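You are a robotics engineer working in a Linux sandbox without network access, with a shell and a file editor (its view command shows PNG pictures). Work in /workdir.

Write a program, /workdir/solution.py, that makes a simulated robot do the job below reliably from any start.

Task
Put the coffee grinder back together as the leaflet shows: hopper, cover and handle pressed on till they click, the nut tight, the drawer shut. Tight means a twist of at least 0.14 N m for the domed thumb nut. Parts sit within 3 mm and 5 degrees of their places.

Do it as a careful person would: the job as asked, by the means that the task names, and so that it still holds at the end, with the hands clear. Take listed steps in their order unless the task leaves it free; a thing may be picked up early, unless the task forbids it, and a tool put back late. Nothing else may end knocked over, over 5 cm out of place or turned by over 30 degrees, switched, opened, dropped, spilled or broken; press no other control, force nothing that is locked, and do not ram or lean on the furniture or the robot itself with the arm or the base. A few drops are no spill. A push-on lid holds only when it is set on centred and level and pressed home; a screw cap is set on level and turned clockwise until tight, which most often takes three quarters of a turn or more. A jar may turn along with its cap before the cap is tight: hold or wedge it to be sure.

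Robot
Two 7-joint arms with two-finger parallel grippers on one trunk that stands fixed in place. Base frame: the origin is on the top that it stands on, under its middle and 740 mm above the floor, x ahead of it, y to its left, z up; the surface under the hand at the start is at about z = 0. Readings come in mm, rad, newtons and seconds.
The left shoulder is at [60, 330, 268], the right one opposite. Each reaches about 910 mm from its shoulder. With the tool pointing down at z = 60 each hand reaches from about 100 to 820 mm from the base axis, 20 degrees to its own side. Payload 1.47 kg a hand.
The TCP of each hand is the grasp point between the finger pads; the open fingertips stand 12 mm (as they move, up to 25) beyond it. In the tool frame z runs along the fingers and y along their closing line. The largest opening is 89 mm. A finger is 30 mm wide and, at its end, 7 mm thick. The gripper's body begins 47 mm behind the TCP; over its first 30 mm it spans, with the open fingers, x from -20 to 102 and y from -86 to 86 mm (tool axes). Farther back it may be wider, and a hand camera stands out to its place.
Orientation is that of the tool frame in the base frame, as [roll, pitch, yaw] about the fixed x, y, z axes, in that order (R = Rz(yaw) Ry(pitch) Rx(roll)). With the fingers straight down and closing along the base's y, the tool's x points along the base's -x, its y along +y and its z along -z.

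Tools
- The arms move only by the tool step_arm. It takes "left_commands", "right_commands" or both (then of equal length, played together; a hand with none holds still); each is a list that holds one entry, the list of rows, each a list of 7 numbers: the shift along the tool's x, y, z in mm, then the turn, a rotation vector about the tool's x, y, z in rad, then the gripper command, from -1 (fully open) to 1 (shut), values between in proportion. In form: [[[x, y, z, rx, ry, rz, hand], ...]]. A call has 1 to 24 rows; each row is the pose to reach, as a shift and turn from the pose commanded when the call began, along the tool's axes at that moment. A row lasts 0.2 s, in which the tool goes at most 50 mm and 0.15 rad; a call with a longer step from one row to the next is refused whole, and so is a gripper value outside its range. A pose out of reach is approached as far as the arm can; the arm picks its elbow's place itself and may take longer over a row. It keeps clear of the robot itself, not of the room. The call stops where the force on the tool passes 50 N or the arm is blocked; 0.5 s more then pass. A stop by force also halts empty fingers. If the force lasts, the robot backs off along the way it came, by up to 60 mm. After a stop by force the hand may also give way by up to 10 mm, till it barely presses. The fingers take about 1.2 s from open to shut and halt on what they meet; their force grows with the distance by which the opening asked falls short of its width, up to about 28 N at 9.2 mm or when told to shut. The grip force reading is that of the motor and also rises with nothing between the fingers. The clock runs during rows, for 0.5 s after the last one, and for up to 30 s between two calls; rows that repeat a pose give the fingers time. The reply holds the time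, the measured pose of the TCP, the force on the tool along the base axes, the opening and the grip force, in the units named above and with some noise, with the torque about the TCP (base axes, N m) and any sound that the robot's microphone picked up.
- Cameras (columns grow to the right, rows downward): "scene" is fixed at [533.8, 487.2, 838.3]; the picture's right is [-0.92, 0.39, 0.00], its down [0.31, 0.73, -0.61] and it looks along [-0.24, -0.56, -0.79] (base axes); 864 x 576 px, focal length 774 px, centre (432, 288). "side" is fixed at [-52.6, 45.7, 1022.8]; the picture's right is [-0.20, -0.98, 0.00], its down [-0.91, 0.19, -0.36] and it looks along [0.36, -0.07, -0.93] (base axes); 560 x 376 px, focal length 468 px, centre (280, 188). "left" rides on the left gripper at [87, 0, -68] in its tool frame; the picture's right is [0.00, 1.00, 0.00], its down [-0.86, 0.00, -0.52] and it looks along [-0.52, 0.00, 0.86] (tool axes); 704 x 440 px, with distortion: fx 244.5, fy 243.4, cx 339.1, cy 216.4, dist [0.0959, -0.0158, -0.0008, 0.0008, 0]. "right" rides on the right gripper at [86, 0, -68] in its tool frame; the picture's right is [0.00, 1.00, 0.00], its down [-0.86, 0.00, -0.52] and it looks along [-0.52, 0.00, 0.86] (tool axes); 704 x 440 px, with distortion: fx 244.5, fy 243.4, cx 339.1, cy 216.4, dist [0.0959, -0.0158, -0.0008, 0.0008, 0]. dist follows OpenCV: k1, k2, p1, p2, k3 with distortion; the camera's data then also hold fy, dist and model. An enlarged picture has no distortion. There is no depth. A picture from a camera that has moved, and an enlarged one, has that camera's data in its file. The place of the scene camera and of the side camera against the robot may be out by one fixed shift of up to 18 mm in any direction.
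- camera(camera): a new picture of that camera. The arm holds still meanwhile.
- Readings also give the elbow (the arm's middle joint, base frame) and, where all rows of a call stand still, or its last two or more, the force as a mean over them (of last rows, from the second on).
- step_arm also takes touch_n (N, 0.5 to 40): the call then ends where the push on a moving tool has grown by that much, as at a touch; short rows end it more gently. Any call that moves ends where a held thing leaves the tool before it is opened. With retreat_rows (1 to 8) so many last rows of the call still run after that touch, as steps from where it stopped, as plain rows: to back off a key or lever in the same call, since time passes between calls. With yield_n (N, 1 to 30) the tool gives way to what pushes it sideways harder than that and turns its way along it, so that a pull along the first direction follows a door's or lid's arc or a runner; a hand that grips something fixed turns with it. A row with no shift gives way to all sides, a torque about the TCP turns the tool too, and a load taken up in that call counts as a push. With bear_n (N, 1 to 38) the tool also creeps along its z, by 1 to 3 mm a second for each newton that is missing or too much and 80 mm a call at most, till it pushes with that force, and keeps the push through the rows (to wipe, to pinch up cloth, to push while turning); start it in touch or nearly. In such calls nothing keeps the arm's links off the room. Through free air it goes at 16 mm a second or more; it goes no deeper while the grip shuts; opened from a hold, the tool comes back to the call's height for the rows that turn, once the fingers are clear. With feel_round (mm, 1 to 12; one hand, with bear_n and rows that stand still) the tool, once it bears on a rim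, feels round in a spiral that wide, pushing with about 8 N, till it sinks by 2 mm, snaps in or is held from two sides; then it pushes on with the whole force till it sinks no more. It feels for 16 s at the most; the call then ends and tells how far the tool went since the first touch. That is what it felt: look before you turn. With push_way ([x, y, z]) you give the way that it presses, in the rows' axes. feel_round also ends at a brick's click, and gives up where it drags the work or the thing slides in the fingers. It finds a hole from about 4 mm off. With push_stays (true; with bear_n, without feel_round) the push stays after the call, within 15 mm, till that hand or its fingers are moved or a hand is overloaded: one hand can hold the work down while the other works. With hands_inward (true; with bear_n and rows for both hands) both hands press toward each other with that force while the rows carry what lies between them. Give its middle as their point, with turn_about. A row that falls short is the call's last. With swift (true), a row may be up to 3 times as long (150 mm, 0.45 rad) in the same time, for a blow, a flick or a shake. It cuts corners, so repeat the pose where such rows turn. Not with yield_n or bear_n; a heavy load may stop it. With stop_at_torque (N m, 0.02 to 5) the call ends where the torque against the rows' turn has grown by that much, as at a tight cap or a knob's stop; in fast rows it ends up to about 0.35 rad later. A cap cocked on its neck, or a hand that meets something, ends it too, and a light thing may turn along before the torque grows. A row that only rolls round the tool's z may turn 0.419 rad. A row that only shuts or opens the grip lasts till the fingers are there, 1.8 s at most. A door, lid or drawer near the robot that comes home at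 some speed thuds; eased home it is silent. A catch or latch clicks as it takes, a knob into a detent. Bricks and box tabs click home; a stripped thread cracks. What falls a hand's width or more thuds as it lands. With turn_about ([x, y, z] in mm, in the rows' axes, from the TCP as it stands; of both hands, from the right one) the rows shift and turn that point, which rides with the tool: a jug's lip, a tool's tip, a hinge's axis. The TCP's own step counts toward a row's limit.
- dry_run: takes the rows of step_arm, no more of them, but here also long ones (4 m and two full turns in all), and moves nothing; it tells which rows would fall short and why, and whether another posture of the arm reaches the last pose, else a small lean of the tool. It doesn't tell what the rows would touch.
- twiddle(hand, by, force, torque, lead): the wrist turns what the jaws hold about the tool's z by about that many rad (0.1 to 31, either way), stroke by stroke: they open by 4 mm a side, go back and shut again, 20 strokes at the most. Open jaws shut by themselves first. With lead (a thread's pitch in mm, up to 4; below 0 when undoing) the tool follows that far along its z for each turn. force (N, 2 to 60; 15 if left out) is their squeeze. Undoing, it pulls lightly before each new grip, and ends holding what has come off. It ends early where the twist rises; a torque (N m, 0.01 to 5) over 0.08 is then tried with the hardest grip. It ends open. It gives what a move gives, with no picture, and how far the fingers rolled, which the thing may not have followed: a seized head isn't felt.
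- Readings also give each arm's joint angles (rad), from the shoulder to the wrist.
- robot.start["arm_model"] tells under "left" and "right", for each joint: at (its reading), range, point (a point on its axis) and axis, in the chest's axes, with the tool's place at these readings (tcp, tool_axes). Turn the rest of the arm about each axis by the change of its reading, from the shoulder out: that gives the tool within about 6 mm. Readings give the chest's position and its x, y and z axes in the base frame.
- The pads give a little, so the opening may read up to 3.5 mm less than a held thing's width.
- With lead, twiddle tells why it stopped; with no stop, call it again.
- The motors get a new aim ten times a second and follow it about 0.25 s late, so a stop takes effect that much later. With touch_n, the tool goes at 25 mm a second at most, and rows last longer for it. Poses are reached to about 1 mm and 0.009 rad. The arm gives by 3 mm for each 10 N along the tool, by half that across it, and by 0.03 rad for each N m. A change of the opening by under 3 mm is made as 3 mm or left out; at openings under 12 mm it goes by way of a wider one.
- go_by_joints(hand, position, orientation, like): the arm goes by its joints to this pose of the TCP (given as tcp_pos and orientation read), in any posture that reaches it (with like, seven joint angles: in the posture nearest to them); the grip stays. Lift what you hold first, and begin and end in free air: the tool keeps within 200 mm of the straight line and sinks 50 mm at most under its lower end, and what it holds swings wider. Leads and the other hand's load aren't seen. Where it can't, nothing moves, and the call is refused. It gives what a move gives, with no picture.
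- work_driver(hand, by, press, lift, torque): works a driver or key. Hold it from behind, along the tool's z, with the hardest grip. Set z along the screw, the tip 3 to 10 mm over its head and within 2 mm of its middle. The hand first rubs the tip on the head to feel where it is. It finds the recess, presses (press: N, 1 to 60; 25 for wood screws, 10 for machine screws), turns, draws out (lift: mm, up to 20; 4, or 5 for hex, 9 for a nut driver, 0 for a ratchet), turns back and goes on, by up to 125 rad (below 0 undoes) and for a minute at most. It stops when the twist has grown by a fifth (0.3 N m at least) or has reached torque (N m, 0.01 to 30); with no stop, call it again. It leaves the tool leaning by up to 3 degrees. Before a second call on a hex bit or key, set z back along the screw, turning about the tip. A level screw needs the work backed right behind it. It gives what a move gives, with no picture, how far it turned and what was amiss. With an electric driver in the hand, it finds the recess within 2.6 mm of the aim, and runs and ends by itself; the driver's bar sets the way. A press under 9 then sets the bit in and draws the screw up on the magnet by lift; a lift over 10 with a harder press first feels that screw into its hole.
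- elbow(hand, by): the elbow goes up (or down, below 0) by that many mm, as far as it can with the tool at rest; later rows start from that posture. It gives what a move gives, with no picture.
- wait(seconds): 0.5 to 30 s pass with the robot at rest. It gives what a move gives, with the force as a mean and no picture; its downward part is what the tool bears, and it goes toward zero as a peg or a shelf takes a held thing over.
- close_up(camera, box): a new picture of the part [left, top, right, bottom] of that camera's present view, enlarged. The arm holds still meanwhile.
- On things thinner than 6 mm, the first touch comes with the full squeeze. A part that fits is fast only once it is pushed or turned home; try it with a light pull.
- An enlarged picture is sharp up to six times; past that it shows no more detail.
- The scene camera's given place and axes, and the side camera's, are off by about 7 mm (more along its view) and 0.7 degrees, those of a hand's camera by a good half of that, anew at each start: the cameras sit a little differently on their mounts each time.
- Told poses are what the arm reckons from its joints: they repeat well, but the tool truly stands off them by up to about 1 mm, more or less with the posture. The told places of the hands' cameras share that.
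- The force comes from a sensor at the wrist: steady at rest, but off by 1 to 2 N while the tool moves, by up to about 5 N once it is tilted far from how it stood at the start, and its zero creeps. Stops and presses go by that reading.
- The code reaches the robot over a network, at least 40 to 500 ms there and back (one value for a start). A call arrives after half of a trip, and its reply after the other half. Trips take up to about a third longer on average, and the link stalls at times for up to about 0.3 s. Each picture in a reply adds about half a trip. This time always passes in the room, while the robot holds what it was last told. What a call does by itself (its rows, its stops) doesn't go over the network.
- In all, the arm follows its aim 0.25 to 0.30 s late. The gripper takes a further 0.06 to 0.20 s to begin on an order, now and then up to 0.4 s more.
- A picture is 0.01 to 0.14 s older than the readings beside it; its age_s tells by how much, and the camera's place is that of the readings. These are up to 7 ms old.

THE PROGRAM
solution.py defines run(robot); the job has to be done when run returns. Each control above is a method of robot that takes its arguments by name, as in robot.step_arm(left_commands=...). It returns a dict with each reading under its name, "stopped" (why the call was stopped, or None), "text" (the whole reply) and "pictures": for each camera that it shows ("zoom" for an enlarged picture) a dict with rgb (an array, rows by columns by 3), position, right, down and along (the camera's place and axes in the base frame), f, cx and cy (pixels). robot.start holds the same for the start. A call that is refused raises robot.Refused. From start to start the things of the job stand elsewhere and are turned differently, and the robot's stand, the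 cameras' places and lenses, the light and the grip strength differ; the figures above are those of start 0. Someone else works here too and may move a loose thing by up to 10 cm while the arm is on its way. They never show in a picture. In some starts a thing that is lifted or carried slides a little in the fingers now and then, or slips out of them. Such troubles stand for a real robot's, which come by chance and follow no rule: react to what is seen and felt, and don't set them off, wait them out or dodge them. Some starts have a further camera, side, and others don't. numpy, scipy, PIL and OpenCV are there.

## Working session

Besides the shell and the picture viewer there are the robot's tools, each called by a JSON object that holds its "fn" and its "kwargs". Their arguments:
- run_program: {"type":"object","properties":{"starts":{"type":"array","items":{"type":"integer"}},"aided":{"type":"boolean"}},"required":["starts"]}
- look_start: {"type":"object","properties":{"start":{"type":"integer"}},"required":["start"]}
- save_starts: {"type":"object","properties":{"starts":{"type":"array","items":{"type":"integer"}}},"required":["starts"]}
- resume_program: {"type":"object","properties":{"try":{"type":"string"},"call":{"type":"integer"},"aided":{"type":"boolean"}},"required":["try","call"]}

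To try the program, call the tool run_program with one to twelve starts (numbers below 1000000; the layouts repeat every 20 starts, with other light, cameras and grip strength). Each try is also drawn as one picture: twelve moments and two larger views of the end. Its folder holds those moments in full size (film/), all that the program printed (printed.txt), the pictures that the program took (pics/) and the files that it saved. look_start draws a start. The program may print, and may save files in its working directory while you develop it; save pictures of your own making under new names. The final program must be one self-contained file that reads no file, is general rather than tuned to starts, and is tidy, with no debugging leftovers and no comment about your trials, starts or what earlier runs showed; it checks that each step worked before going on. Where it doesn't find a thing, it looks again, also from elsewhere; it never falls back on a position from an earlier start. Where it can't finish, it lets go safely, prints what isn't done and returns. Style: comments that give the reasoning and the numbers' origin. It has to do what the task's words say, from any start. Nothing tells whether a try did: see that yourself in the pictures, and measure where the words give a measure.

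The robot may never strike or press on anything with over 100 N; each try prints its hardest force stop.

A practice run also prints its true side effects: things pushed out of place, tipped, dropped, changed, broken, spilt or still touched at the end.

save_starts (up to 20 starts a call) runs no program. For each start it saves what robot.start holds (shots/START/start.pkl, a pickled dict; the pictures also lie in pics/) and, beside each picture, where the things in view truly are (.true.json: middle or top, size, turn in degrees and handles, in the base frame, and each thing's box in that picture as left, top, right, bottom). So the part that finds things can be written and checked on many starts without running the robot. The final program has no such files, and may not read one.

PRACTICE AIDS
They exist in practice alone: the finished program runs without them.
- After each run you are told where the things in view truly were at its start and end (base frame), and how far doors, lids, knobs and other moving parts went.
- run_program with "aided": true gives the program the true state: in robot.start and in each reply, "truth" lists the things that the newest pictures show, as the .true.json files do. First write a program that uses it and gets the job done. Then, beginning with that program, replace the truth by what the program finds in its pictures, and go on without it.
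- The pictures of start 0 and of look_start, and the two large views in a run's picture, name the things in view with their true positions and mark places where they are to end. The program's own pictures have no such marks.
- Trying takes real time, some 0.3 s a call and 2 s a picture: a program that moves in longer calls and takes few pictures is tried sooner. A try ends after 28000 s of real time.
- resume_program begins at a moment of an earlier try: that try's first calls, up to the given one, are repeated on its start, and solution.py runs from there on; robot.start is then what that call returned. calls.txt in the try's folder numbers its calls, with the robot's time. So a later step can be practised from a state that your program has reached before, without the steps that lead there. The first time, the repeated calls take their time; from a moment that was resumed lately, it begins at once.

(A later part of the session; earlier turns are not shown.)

{"fn": "run_program", "kwargs": {"starts": [67,51], "aided": true}}

```text
start 67: the program ran to its end; ended at 2141 s after 1155 calls; force stops 0; side effects: none; picture: runs/046_start67/film.png
truly, at the start (base frame, mm): grounds drawer middle [243.0, -288.0, 29.0], turned 134.0 degrees; burr ring middle [279.0, -48.0, 26.0], turned 119.0 degrees; burr spindle middle [475.0, -180.0, 86.0], turned -90.0 degrees; knurled collar middle [475.0, -250.0, 20.0], turned -90.0 degrees; fibre washer middle [439.0, -258.0, 12.0], turned -91.0 degrees; grinder crank middle [389.0, -271.0, 24.0], turned -112.0 degrees; bean hopper middle [516.0, 180.0, 27.0], turned -87.0 degrees; hopper cover middle [297.0, 112.0, 29.0], turned 81.0 degrees; domed thumb nut middle [502.0, -309.0, 10.0], turned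 -59.0 degrees; crank handle middle [248.0, 229.0, 17.0], turned -38.0 degrees; grinder housing middle [420.0, -55.0, 58.0], turned -90.0 degrees; coffee grinder work board middle [365.0, -55.0, 21.0], turned -90.0 degrees; coffee grinder leaflet middle [630.0, -220.0, 133.0], turned -90.0 degrees
truly, at the end (base frame, mm): grounds drawer middle [404.0, -54.0, 39.0], turned -90.0 degrees; burr ring middle [421.0, -54.0, 99.0], turned 119.0 degrees; burr spindle middle [421.0, -54.0, 139.0], turned -104.0 degrees; knurled collar middle [421.0, -54.0, 182.0], turned -135.0 degrees; fibre washer middle [421.0, -54.0, 189.0], turned -136.0 degrees; grinder crank middle [422.0, -92.0, 202.0], turned -89.0 degrees; bean hopper middle [421.0, -54.0, 127.0], turned 107.0 degrees; hopper cover middle [421.0, -54.0, 160.0], turned 67.0 degrees; domed thumb nut middle [421.0, -55.0, 214.0], turned 72.0 degrees; crank handle middle [423.0, -131.0, 215.0], turned -42.0 degrees; grinder housing middle [421.0, -54.0, 58.0], turned -90.0 degrees; coffee grinder work board middle [365.0, -55.0, 21.0], turned -90.0 degrees
t1
[1060 1982s] pick handle lean 0.20 cost 1.6 gap 45 w 29 [ 0.37 -0.21 40.19]
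[1065 1991s]  fit pick handle 0.56 e56 [248.7 230.3  17.2] y0.0 t0.0 moved [0.7 0.1 0. ] 0.0deg TRUE [248.0, 229.0, 17.0] y-38.0 t0
[1077 2006s]  fit seen_in_hand handle 0.54 e37 [249.8 232.   17.4] y-0.0 t1.7 moved [0.6 1.4 0.2] 1.4deg TRUE [249.0, 231.0, 17.0] y-38.0 t2
[1078 2008s]  gap 28.3
[1082 2013s]  fit seen_in_hand handle 0.50 e34 [ 426.3 -128.7  253.3] y-0.1 t2.0 moved [-0.4 -0.2  0.2] 0.9deg TRUE [426.0, -130.0, 253.0] y-38.0 t2
[1082 2013s]  load [-0.  0.  0.] y0.0 t0.0 28.3 TRUE [426.0, -130.0, 253.0] y-38.0 t2
[1083 2015s]   force [ 426.2 -130.1  276.4] [ 0.8  0.1 -1.1]
[1088 2025s]  fed handle [ 0.3 -0.1  2. ]
[1097 2038s]  fit look_closely handle 0.60 e167 [ 426.3 -129.4  214.9] y-0.1 t0.5 moved [ 0.   0.9 -1.3] 0.2deg TRUE [426.0, -131.0, 216.0] y-39.0 t1
[1113 2075s]   pinch 47 46.8 [ 415.6 -131.3  211.1] [-0.  0. -1.] [-2.1 -2.7 -6.8] 0.1
[1116 2079s]   pinch 41 42.7 [ 415.6 -131.3  211.2] [-0.  0. -1.] [-2.  -2.6 -6. ] 4.7
[1117 2082s] HEARD snap
[1119 2084s]   pinch 38 42.0 [ 415.5 -131.3  211. ] [-0.    0.01 -1.  ] [-1.9 -2.6 -6.9] 8.8
[1129 2100s]  fit look_closely handle 0.66 e189 [ 426.1 -129.7  214.2] y-0.1 t0.9 moved [-0.2 -0.3 -0.8] 0.5deg TRUE [426.0, -131.0, 215.0] y-39.0 t1
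[1130 2100s]   peek housing [421.0, -54.0, 58.0] y-90.0 t0 | hopper [421.0, -54.0, 127.0] y107.0 t0 | cover [421.0, -54.0, 160.0] y67.0 t0 | spindle [421.0, -54.0, 139.0] y-102.0 t1 | crank [424.0, -92.0, 202.0] y-86.0 t1 | nut [421.0, -55.0, 214.0] y74.0 t1 | handle [426.0, -131.0, 215.0] y-39.0 t1
[1150 2136s]  fit look_closely handle 0.58 e162 [ 422.9 -130.3  214. ] y-89.0 t0.6 moved [ 1.1 -0.2 -0.3] 0.6deg TRUE [423.0, -131.0, 215.0] y-42.0 t1
[1151 2136s]   peek housing [421.0, -54.0, 58.0] y-90.0 t0 | hopper [421.0, -54.0, 127.0] y107.0 t0 | cover [421.0, -54.0, 160.0] y67.0 t0 | spindle [421.0, -54.0, 139.0] y-104.0 t1 | crank [422.0, -92.0, 202.0] y-89.0 t1 | nut [421.0, -55.0, 214.0] y72.0 t1 | handle [423.0, -131.0, 215.0] y-42.0 t1
[1152 2138s] CHECKPOINT 10 real 3336 cpu 317
[1152 2138s] ===== last check
[1153 2138s]   peek housing [421.0, -54.0, 58.0] y-90.0 t0 | hopper [421.0, -54.0, 127.0] y107.0 t0 | cover [421.0, -54.0, 160.0] y67.0 t0 | spindle [421.0, -54.0, 139.0] y-104.0 t1 | crank [422.0, -92.0, 202.0] y-89.0 t1 | nut [421.0, -55.0, 214.0] y72.0 t1 | handle [423.0, -131.0, 215.0] y-42.0 t1
[1155 2141s] CHECKPOINT 11 real 3340 cpu 317
[1155 2141s] FINISHED

start 51: the program ran to its end; ended at 1862 s after 984 calls; force stops 0; side effects: none; picture: runs/046_start51/film.png
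truly, at the start (base frame, mm): grounds drawer middle [273.0, -180.0, 29.0], turned 37.0 degrees; burr ring middle [186.0, 39.0, 23.0], turned 60.0 degrees; burr spindle middle [475.0, -180.0, 86.0], turned -90.0 degrees; knurled collar middle [475.0, -250.0, 20.0], turned -90.0 degrees; fibre washer middle [415.0, -250.0, 20.0], turned -90.0 degrees; grinder crank middle [373.0, -210.0, 30.0], turned -90.0 degrees; bean hopper middle [274.0, 237.0, 22.0], turned 10.0 degrees; hopper cover middle [507.0, 147.0, 27.0], turned -55.0 degrees; domed thumb nut middle [478.0, -339.0, 10.0], turned 135.0 degrees; crank handle middle [483.0, 38.0, 27.0], turned 86.0 degrees; grinder housing middle [420.0, -55.0, 58.0], turned -90.0 degrees; coffee grinder work board middle [365.0, -55.0, 21.0], turned -90.0 degrees; coffee grinder leaflet middle [630.0, -220.0, 133.0], turned -90.0 degrees
truly, at the end (base frame, mm): grounds drawer middle [404.0, -54.0, 39.0], turned -90.0 degrees; burr ring middle [421.0, -54.0, 99.0], turned 105.0 degrees; burr spindle middle [421.0, -54.0, 139.0], turned -105.0 degrees; knurled collar middle [421.0, -54.0, 182.0], turned -47.0 degrees; fibre washer middle [421.0, -55.0, 189.0], turned -74.0 degrees; grinder crank middle [421.0, -92.0, 202.0], turned -90.0 degrees; bean hopper middle [421.0, -54.0, 127.0], turned -19.0 degrees; hopper cover middle [421.0, -54.0, 160.0], turned -117.0 degrees; domed thumb nut middle [421.0, -55.0, 214.0], turned -93.0 degrees; crank handle middle [421.0, -131.0, 215.0], turned -72.0 degrees; grinder housing middle [421.0, -54.0, 58.0], turned -90.0 degrees; coffee grinder work board middle [365.0, -55.0, 21.0], turned -90.0 degrees
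6.0 t0
[906 1722s]  fit look_closely crank 0.33 e179 [420.8 -90.7 202.4] y-90.1 t0.6 moved [0.6 0.4 0.2] 0.7deg TRUE [421.0, -92.0, 202.0] y-90.0 t1
[906 1722s] pick handle lean 0.00 cost 1.6 gap 45 w 29 [ 0.    0.   37.68]
[912 1740s]  fit pick handle 0.62 e64 [482.8  39.7  27.2] y0.0 t0.0 moved [-0.1  0.3  0. ] 0.0deg TRUE [483.0, 38.0, 27.0] y86.0 t0
[924 1755s]  fit seen_in_hand handle 0.47 e32 [483.1  39.5  27.4] y0.2 t0.6 moved [ 0.3 -0.2  0.5] 0.9deg TRUE [483.0, 38.0, 27.0] y86.0 t0
[925 1757s]  gap 28.7
[929 1764s]  fit seen_in_hand handle 0.37 e27 [ 420.5 -129.6  254.7] y-149.9 t6.8 moved [-0.3  0.5  1.3] 5.8deg TRUE [420.0, -129.0, 253.0] y-64.0 t1
[929 1764s]  load [-0.  -2.3  0.1] y-0.0 t5.8 28.7 TRUE [420.0, -129.0, 253.0] y-64.0 t1
[930 1766s]   force [ 420.8 -130.   273.7] [-0.2 -0.8 -0.8]
[935 1776s]  fed handle [-0.4 -0.7  2.8]
[945 1794s]  fit look_closely handle 0.46 e124 [ 421.  -130.3  215.8] y-149.7 t0.5 moved [ 0.7  0.3 -1.3] 0.5deg TRUE [421.0, -131.0, 216.0] y-72.0 t1
[961 1827s]   pinch 47 47.3 [ 410.6 -130.7  212.3] [-0.01  0.   -1.  ] [ 0.1 -1.3 -1.3] 0.0
[964 1832s]   pinch 41 42.8 [ 410.5 -130.7  212.2] [-0.01  0.   -1.  ] [ 0.  -1.4 -1.6] 4.4
[965 1835s] HEARD snap
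[967 1838s]   pinch 38 42.0 [ 410.2 -130.8  211.5] [-0. -0. -1.] [ 0.1 -1.5 -1.4] 8.5
[977 1854s]  fit look_closely handle 0.61 e176 [ 420.8 -129.9  214.7] y-149.7 t0.5 moved [-0.2  0.3 -1.1] 0.8deg TRUE [421.0, -131.0, 215.0] y-72.0 t1
[978 1854s]   peek housing [421.0, -54.0, 58.0] y-90.0 t0 | hopper [421.0, -54.0, 127.0] y-19.0 t0 | cover [421.0, -54.0, 160.0] y-117.0 t0 | spindle [421.0, -54.0, 139.0] y-105.0 t1 | crank [421.0, -92.0, 202.0] y-90.0 t1 | nut [421.0, -55.0, 214.0] y-93.0 t1 | handle [421.0, -131.0, 215.0] y-72.0 t1
[979 1854s]   peek housing [421.0, -54.0, 58.0] y-90.0 t0 | hopper [421.0, -54.0, 127.0] y-19.0 t0 | cover [421.0, -54.0, 160.0] y-117.0 t0 | spindle [421.0, -54.0, 139.0] y-105.0 t1 | crank [421.0, -92.0, 202.0] y-90.0 t1 | nut [421.0, -55.0, 214.0] y-93.0 t1 | handle [421.0, -131.0, 215.0] y-72.0 t1
[980 1856s] CHECKPOINT 10 real 2927 cpu 202
[980 1856s] ===== last check
[981 1856s]   peek housing [421.0, -54.0, 58.0] y-90.0 t0 | hopper [421.0, -54.0, 127.0] y-19.0 t0 | cover [421.0, -54.0, 160.0] y-117.0 t0 | spindle [421.0, -54.0, 139.0] y-105.0 t1 | crank [421.0, -92.0, 202.0] y-90.0 t1 | nut [421.0, -55.0, 214.0] y-93.0 t1 | handle [421.0, -131.0, 215.0] y-72.0 t1
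[984 1862s] CHECKPOINT 11 real 2933 cpu 202
[984 1862s] FINISHED
```

```bash
cd /workdir; for r in 046_start67 046_start51; do echo $r; grep -n "=====\|Trying\|STOP\|REFUSED\|While\|HEARD\|twiddle\|put_down\|pick " runs/$r/printed.txt | grep -v " fit " | cut -c1-210; done
```

```text
046_start67
1:[0 0s] ===== finding the grinder
19:[63 128s] ===== drawer
29:[75 147s] pick ring lean 0.00 cost 1.3 gap 68 w 52.2 [ 0.    0.   46.64]
33:[92 178s] put_down [420.  106.1  10. ] y120.0 t0.0
39:[108 204s] pick drawer lean 0.00 cost 0.9 gap 85 w 69 [20.    0.   30.52]
42:[127 232s] STOP step_arm stopped in row 5 (left hand): the held thing left the tool; the commanded pose is now the measured one
43:Trying again: it slipped out of the fingers
51:[146 269s] pick drawer lean 0.20 cost 1.3 gap 85 w 69 [18.31  0.   30.35]
64:[216 406s] ===== burr ring
68:[223 415s] pick ring lean 0.00 cost 1.0 gap 68 w 52.2 [ 0.    0.   46.64]
70:Trying again: the ring is no longer where it was
78:[237 445s] pick ring lean 0.00 cost 1.4 gap 68 w 52.2 [ 0.    0.   46.64]
81:[254 476s] STOP step_arm stopped in row 5 (left hand): the held thing left the tool; the commanded pose is now the measured one
82:Trying again: it slipped out of the fingers
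88:[271 501s] pick ring lean 0.00 cost 1.4 gap 68 w 52.2 [ 0.    0.   46.64]
101:[314 576s] ===== spindle
105:[320 585s] pick spindle lean 0.00 cost 0.5 gap 24 w 7.9 [  0.    0.  130.8]
115:[360 660s] ===== hopper
121:[367 671s] pick hopper lean 0.50 cost 3.2 gap 19 w 3.1 [-44.02  -6.6   63.4 ]
125:[386 703s] HEARD thud
126:[386 703s] STOP go_by_joints stopped (left hand): the held thing left the tool; the commanded pose is now the measured one
127:Trying again: it slipped out of the fingers
135:[406 733s] pick hopper lean 0.50 cost 2.9 gap 19 w 3.1 [ 4.47 44.3  63.38]
151:[472 855s] HEARD snap
156:[485 873s] ===== cover
163:[507 906s] pick cover lean 0.00 cost 0.7 gap 41 w 25 [ 0.    0.   50.86]
186:[584 1038s] HEARD snap
191:[594 1054s] ===== collar
198:[614 1088s] pick collar lean 0.00 cost 1.5 gap 46 w 29.7 [ 0.    0.   25.74]
214:[673 1184s] ===== washer
221:[702 1226s] pick washer lean 0.00 cost 2.6 gap 38 w 22.1 [ 0.   0.  25.7]
231:[740 1289s] ===== crank
240:[761 1323s] pick crank lean 0.60 cost 6.9 gap 36 w 20.2 [ 0.   -4.31 36.39]
257:[843 1439s] ===== nut
272:[899 1543s] pick nut lean 0.60 cost 5.1 gap 38 w 21.6 [-0.    3.33 31.23]
277:[919 1582s] put_down [300.4  66.2  10. ] y-60.0 t0.0
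287:[949 1632s] pick nut lean 0.00 cost 0.8 gap 38 w 21.6 [ 0.    0.   26.96]
297:[1010 1802s] twiddle 20.944 7 [420.9, -54.4, 232.8] [0.5, 0.0, -0.9] [0.0, 0.08, 0.0] 32.9 -2.742 R [2.0, -0.2, -0.7] 
299:[1016 1866s] twiddle 15.708 6 [419.4, -54.0, 230.7] [0.4, 0.2, -1.0] [-0.02, 0.07, 0.01] 32.9 -2.754 R [1.9, -0.2, -0.4] 
301:[1022 1908s] STOP twiddle it turns too hard, or the strokes slip, at about 0.19 N m
302:[1022 1908s] twiddle 3.194 4 [421.6, -55.3, 229.9] [0.5, 0.1, -1.0] [-0.02, 0.08, -0.01] 32.9 -0.208 R [1.8, -0.2, -0.3] 
304:[1028 1925s] STOP twiddle the twist at the wrist rose to the torque asked for
305:[1028 1925s] twiddle 0.175 2 [421.5, -53.6, 229.9] [0.4, 0.1, -0.8] [-0.01, 0.07, -0.01] 32.9 -0.492 R [2.0, -0.3, -0.2] 
311:[1047 1956s] ===== handle
316:[1060 1982s] pick handle lean 0.20 cost 1.6 gap 45 w 29 [ 0.37 -0.21 40.19]
327:[1117 2082s] HEARD snap
334:[1152 2138s] ===== last check
046_start51
1:[0 0s] ===== finding the grinder
19:[68 134s] ===== drawer
26:[74 142s] pick drawer lean 0.00 cost 0.6 gap 85 w 69 [20.    0.   30.52]
39:[140 275s] ===== burr ring
42:[146 285s] pick ring lean 1.40 cost 4.0 gap 68 w 52.2 [-11.56   3.1   29.06]
46:[164 319s] put_down [304.7  51.9  29.1] y149.2 t74.0
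51:[179 344s] pick ring lean 1.00 cost 5.8 gap 68 w 52.2 [-10.35   0.    49.09]
55:[197 385s] put_down [300.7  66.7  10. ] y-150.0 t0.0
61:[215 414s] pick ring lean 0.00 cost 1.1 gap 68 w 52.2 [ 0.    0.   46.64]
84:[339 590s] ===== spindle
88:[345 600s] pick spindle lean 0.00 cost 0.5 gap 24 w 7.9 [  0.    0.  130.8]
98:[384 675s] ===== hopper
105:[390 687s] pick hopper lean 0.50 cost 3.1 gap 19 w 3.1 [-16.29 -41.42  63.4 ]
122:[458 817s] HEARD snap
127:[470 834s] ===== cover
133:[492 867s] pick cover lean 0.00 cost 1.3 gap 41 w 25 [ 0.    0.   50.86]
154:[566 997s] HEARD snap
159:[576 1014s] ===== collar
166:[596 1048s] pick collar lean 0.00 cost 1.3 gap 46 w 29.7 [ 0.    0.   25.74]
176:[635 1116s] ===== washer
183:[659 1153s] pick washer lean 0.00 cost 2.5 gap 38 w 22.1 [  6.5  -11.26  25.7 ]
193:[695 1214s] ===== crank
203:[718 1249s] pick crank lean 0.00 cost 1.4 gap 36 w 20.2 [ 0.    0.   26.98]
213:[758 1316s] ===== nut
220:[784 1362s] pick nut lean 0.40 cost 3.5 gap 38 w 21.6 [ 1.2  -0.69 30.97]
230:[853 1543s] twiddle 20.944 7 [420.4, -54.4, 232.4] [0.1, -0.9, -1.3] [0.14, 0.04, -0.02] 32.8 -2.74 R [0.4, -0.1, 0.9] 
232:[859 1608s] twiddle 15.708 6 [420.8, -54.6, 230.6] [0.2, -0.9, -1.2] [0.16, 0.04, -0.01] 32.8 -2.756 R [0.5, -0.2, 0.8] 
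234:[865 1650s] STOP twiddle the twist at the wrist rose to the torque asked for
235:[865 1650s] twiddle 3.316 4 [421.4, -53.8, 230.5] [0.5, -0.7, -1.0] [0.11, 0.1, 0.0] 32.8 -0.52 R [0.2, -0.2, 1.0] 
237:[871 1668s] STOP twiddle the twist at the wrist rose to the torque asked for
238:[871 1668s] twiddle 0.297 2 [421.2, -53.2, 230.6] [0.3, -1.0, -0.8] [0.16, 0.07, 0.0] 33.7 -0.981 R [0.4, -0.3, 1.1] 
244:[889 1694s] ===== handle
249:[906 1722s] pick handle lean 0.00 cost 1.6 gap 45 w 29 [ 0.    0.   37.68]
260:[965 1835s] HEARD snap
266:[980 1856s] ===== last check
```

View /workdir/runs/046_start67/film.png

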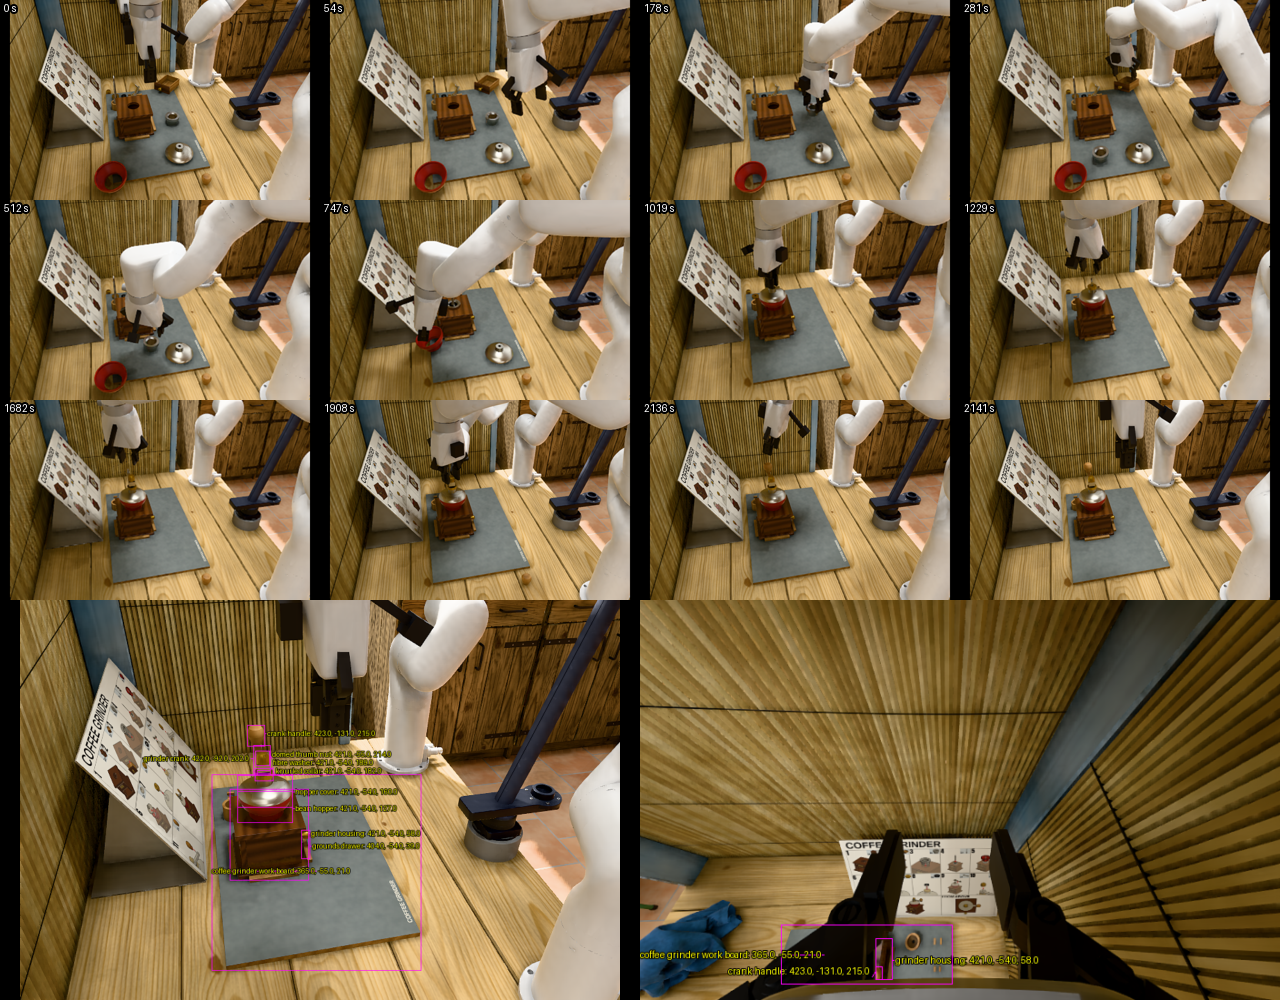

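{"fn": "run_program", "kwargs": {"starts": [49,44], "aided": true}}

```text
start 49: the program ran to its end; ended at 2007 s after 1212 calls; force stops 0; side effects: none; picture: runs/047_start49/film.png
truly, at the start (base frame, mm): grounds drawer middle [212.0, -352.0, 28.0], turned -136.0 degrees; burr ring middle [172.0, 152.0, 16.0], turned -123.0 degrees; burr spindle middle [425.0, -230.0, 86.0], turned -90.0 degrees; knurled collar middle [425.0, -300.0, 20.0], turned -90.0 degrees; fibre washer middle [365.0, -300.0, 20.0], turned -90.0 degrees; grinder crank middle [312.0, -240.0, 22.0], turned 178.0 degrees; bean hopper middle [337.0, 167.0, 22.0], turned 28.0 degrees; hopper cover middle [183.0, -144.0, 29.0], turned -176.0 degrees; domed thumb nut middle [352.0, -394.0, 10.0], turned -146.0 degrees; crank handle middle [152.0, -60.0, 17.0], turned 53.0 degrees; grinder housing middle [370.0, -105.0, 58.0], turned -90.0 degrees; coffee grinder work board middle [315.0, -105.0, 21.0], turned -90.0 degrees; coffee grinder leaflet middle [585.0, -256.0, 133.0], turned -88.0 degrees
truly, at the end (base frame, mm): grounds drawer middle [354.0, -104.0, 39.0], turned -90.0 degrees; burr ring middle [372.0, -104.0, 99.0], turned -96.0 degrees; burr spindle middle [372.0, -105.0, 139.0], turned -105.0 degrees; knurled collar middle [372.0, -105.0, 182.0], turned -65.0 degrees; fibre washer middle [372.0, -105.0, 189.0], turned -96.0 degrees; grinder crank middle [372.0, -142.0, 202.0], turned -90.0 degrees; bean hopper middle [371.0, -105.0, 127.0], turned -16.0 degrees; hopper cover middle [371.0, -105.0, 160.0], turned 179.0 degrees; domed thumb nut middle [372.0, -105.0, 214.0], turned -1.0 degrees; crank handle middle [372.0, -181.0, 215.0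], turned 154.0 degrees; grinder housing middle [371.0, -105.0, 58.0], turned -90.0 degrees; coffee grinder work board middle [315.0, -105.0, 21.0], turned -90.0 degrees
[151.9 -58.9  17.1] y0.0 t0.0 moved [-0.3 -0.   0. ] 0.0deg TRUE [152.0, -60.0, 17.0] y53.0 t0
[1130 1872s]  fit seen_in_hand handle 0.40 e27 [152.1 -57.7  17.9] y-0.3 t0.2 moved [-0.1  0.5 -0.1] 0.2deg TRUE [152.0, -59.0, 17.0] y53.0 t0
[1131 1876s]  gap 28.4
[1135 1881s]  fit seen_in_hand handle 0.61 e46 [ 376.1 -179.4  252.1] y104.8 t0.9 moved [ 1.2  0.9 -0.5] 1.0deg TRUE [376.0, -180.0, 252.0] y158.0 t0
[1135 1881s]  load [0. 0. 0.] y0.0 t0.0 28.4 TRUE [376.0, -180.0, 252.0] y158.0 t0
[1136 1882s]   force [ 375.6 -180.   273.2] [-1.3  0.6  0.1]
[1141 1892s]  fed handle [ 0.6 -0.5  2.7]
[1150 1906s]  fit look_closely handle 0.48 e129 [ 376.6 -180.3  215.6] y104.8 t0.5 moved [ 0.3  0.5 -1.4] 0.5deg TRUE [377.0, -181.0, 216.0] y158.0 t1
[1167 1933s]   pinch 47 46.8 [ 366.5 -175.2  211.7] [-0.01  0.   -1.  ] [-1.4  0.9  0.2] 0.0
[1170 1938s]   pinch 41 42.8 [ 366.5 -175.2  211.7] [-0.01  0.01 -1.  ] [-1.5  1.   0.4] 5.0
[1173 1947s]   pinch 38 42.8 [ 366.8 -174.9  211.9] [-0. -0. -1.] [-1.5  1.1  1. ] 11.4
[1174 1954s] HEARD snap
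[1176 1956s]   pinch 0 42.0 [ 366.8 -174.8  211.8] [-0.  0. -1.] [-1.5  1.2  0.1] 24.2
[1186 1970s]  fit look_closely handle 0.63 e185 [ 377.1 -180.5  215. ] y104.8 t1.0 moved [ 0.5 -0.2 -0.6] 0.7deg TRUE [377.0, -181.0, 215.0] y158.0 t1
[1187 1970s]   peek housing [371.0, -105.0, 58.0] y-90.0 t0 | hopper [371.0, -105.0, 127.0] y-16.0 t0 | cover [371.0, -105.0, 160.0] y179.0 t0 | spindle [372.0, -105.0, 139.0] y-101.0 t1 | crank [374.0, -142.0, 202.0] y-86.0 t1 | nut [372.0, -105.0, 214.0] y3.0 t1 | handle [377.0, -181.0, 215.0] y158.0 t1
[1207 2003s]  fit look_closely handle 0.49 e132 [ 371.8 -180.8  214.6] y-89.9 t0.6 moved [ 0.3 -0.7  0.3] 0.6deg TRUE [372.0, -181.0, 215.0] y154.0 t1
[1208 2003s]   peek housing [371.0, -105.0, 58.0] y-90.0 t0 | hopper [371.0, -105.0, 127.0] y-16.0 t0 | cover [371.0, -105.0, 160.0] y179.0 t0 | spindle [372.0, -105.0, 139.0] y-105.0 t1 | crank [372.0, -142.0, 202.0] y-90.0 t1 | nut [372.0, -105.0, 214.0] y-1.0 t1 | handle [372.0, -181.0, 215.0] y154.0 t1
[1209 2004s] CHECKPOINT 10 real 3701 cpu 206
[1209 2004s] ===== last check
[1210 2004s]   peek housing [371.0, -105.0, 58.0] y-90.0 t0 | hopper [371.0, -105.0, 127.0] y-16.0 t0 | cover [371.0, -105.0, 160.0] y179.0 t0 | spindle [372.0, -105.0, 139.0] y-105.0 t1 | crank [372.0, -142.0, 202.0] y-90.0 t1 | nut [372.0, -105.0, 214.0] y-1.0 t1 | handle [372.0, -181.0, 215.0] y154.0 t1
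[1212 2007s] CHECKPOINT 11 real 3705 cpu 206
[1212 2007s] FINISHED

start 44: the program ran to its end; ended at 1570 s after 882 calls; force stops 0; side effects: none; picture: runs/047_start44/film.png
truly, at the start (base frame, mm): grounds drawer middle [231.0, -147.0, 29.0], turned -122.0 degrees; burr ring middle [248.0, 41.0, 26.0], turned -17.0 degrees; burr spindle middle [475.0, -280.0, 86.0], turned -90.0 degrees; knurled collar middle [475.0, -350.0, 20.0], turned -90.0 degrees; fibre washer middle [415.0, -350.0, 20.0], turned -90.0 degrees; grinder crank middle [453.0, -439.0, 12.0], turned -170.0 degrees; bean hopper middle [518.0, 97.0, 27.0], turned 125.0 degrees; hopper cover middle [343.0, 15.0, 29.0], turned -90.0 degrees; domed thumb nut middle [378.0, -244.0, 20.0], turned -83.0 degrees; crank handle middle [413.0, 92.0, 17.0], turned 12.0 degrees; grinder housing middle [420.0, -155.0, 58.0], turned -90.0 degrees; coffee grinder work board middle [365.0, -155.0, 21.0], turned -90.0 degrees; coffee grinder leaflet middle [630.0, -320.0, 133.0], turned -90.0 degrees; little blue t-shirt middle [486.0, 333.0, 35.0], its own corners (two of the hem, then the upper outer ends) [[411.0, 334.0, 2.0], [477.0, 340.0, 1.0], [539.0, 241.0, 1.0], [428.0, 415.0, 1.0]], the middle of its top edge [576.0, 310.0, 2.0], 21% lying open
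truly, at the end (base frame, mm): grounds drawer middle [399.0, -68.0, 39.0], turned -83.0 degrees; burr ring middle [416.0, -66.0, 99.0], turned -25.0 degrees; burr spindle middle [484.0, -183.0, 86.0], turned -82.0 degrees; knurled collar middle [492.0, -253.0, 20.0], turned -83.0 degrees; fibre washer middle [433.0, -260.0, 20.0], turned -83.0 degrees; grinder crank middle [453.0, -439.0, 12.0], turned -170.0 degrees; bean hopper middle [503.0, 158.0, 28.0], turned 60.0 degrees; hopper cover middle [318.0, 94.0, 29.0], turned -83.0 degrees; domed thumb nut middle [384.0, -159.0, 20.0], turned -77.0 degrees; crank handle middle [396.0, 182.0, 17.0], turned -12.0 degrees; grinder housing middle [416.0, -66.0, 58.0], turned -83.0 degrees; coffee grinder work board middle [360.0, -71.0, 21.0], turned -83.0 degrees; little blue t-shirt middle [486.0, 333.0, 35.0], its own corners (two of the hem, then the upper outer ends) [[411.0, 334.0, 2.0], [477.0, 340.0, 1.0], [539.0, 241.0, 1.0], [428.0, 415.0, 1.0]], the middle of its top edge [576.0, 310.0, 2.0], 21% lying open
, 58.0] y-90.0 t0 | hopper [518.0, 97.0, 27.0] y125.0 t10 | cover [343.0, 15.0, 29.0] y-90.0 t0 | spindle [475.0, -280.0, 86.0] y-90.0 t0 | crank [453.0, -439.0, 12.0] y-170.0 t0 | nut [378.0, -244.0, 20.0] y-83.0 t0 | handle [413.0, 92.0, 17.0] y12.0 t0
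[769 1371s]  matches spindle True (0.16 e14 [ 483. -425.    8.] t92) (0.12 e6 [ 530. -316.   12.] t93) (0.11 e1 [ 530. -366.   14.] t94)
[775 1383s]  fit look_closely spindle 0.06 e-24 [ 476.8 -432.9    8.9] y10.8 t94.8 moved [-6.2 -7.8  1.2] 3.6deg TRUE [475.0, -280.0, 86.0] y-90.0 t0
[775 1383s]  matches spindle True (0.09 e-4 [ 506. -426.   11.] t92) (0.07 e-7 [ 492. -437.   10.] t97)
[775 1383s]  fit look_closely spindle 0.05 e-37 [ 505.6 -426.5   10.9] y6.9 t91.3 moved [-0.3 -0.   0.1] 0.6deg TRUE [475.0, -280.0, 86.0] y-90.0 t0
[775 1383s]  fit look_closely spindle 0.06 e-27 [ 492.1 -436.8   10.3] y7.3 t97.4 moved [-0.   0.1  0.1] 0.2deg TRUE [475.0, -280.0, 86.0] y-90.0 t0
[783 1398s]  fit look_closely spindle 0.10 e4 [ 529.3 -318.9   14.1] y90.0 t95.4 moved [-0.8 -2.9  2.4] 2.3deg TRUE [493.0, -238.0, 86.0] y-89.0 t5
[783 1398s]  matches spindle True (0.09 e-3 [ 530. -346.   12.] t97) (0.03 e-5 [ 529. -329.    9.] t90) (0.07 e-8 [ 527. -330.   11.] t92)
[783 1398s]  fit look_closely spindle 0.09 e-10 [ 529.3 -345.1   12.3] y90.2 t96.5 moved [-0.3  0.8  0.7] 0.1deg TRUE [493.0, -238.0, 86.0] y-89.0 t5
[783 1398s]  fit look_closely spindle 0.02 e-77 [ 529.3 -328.4    9.2] y100.0 t89.4 moved [-0.1  0.2 -0. ] 0.1deg TRUE [493.0, -238.0, 86.0] y-89.0 t5
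[829 1470s]  matches spindle True (0.07 e-8 [ 113. -396.    4.] t95) (0.05 e-14 [ 371. -530.    6.] t95) (0.04 e-14 [ 358. -527.    8.] t99)
[879 1555s]  matches spindle True (0.15 e15 [ 141. -537.   16.] t90) (0.14 e10 [  65. -556.    8.] t93)
[879 1555s]  fit look_closely spindle 0.00 e-0 [ 140.8 -536.9   15.6] y141.4 t89.7 moved [0. 0. 0.] 0.0deg TRUE [484.0, -183.0, 86.0] y-82.0 t0
[879 1555s]  matches spindle True 
[879 1555s]  fit look_closely spindle 0.00 e-0 [  64.8 -555.6    7.6] y0.1 t92.8 moved [0. 0. 0.] 0.0deg TRUE [484.0, -183.0, 86.0] y-82.0 t0
[879 1555s]  matches spindle True 
Trying again: the spindle can't be found
[882 1570s]   peek housing [416.0, -66.0, 58.0] y-83.0 t0 | hopper [503.0, 158.0, 28.0] y60.0 t13 | cover [318.0, 94.0, 29.0] y-83.0 t0 | spindle [484.0, -183.0, 86.0] y-82.0 t0 | crank [453.0, -439.0, 12.0] y-170.0 t0 | nut [384.0, -159.0, 20.0] y-77.0 t0 | handle [396.0, 182.0, 17.0] y-12.0 t1
[882 1570s] NOT DONE spindle
```

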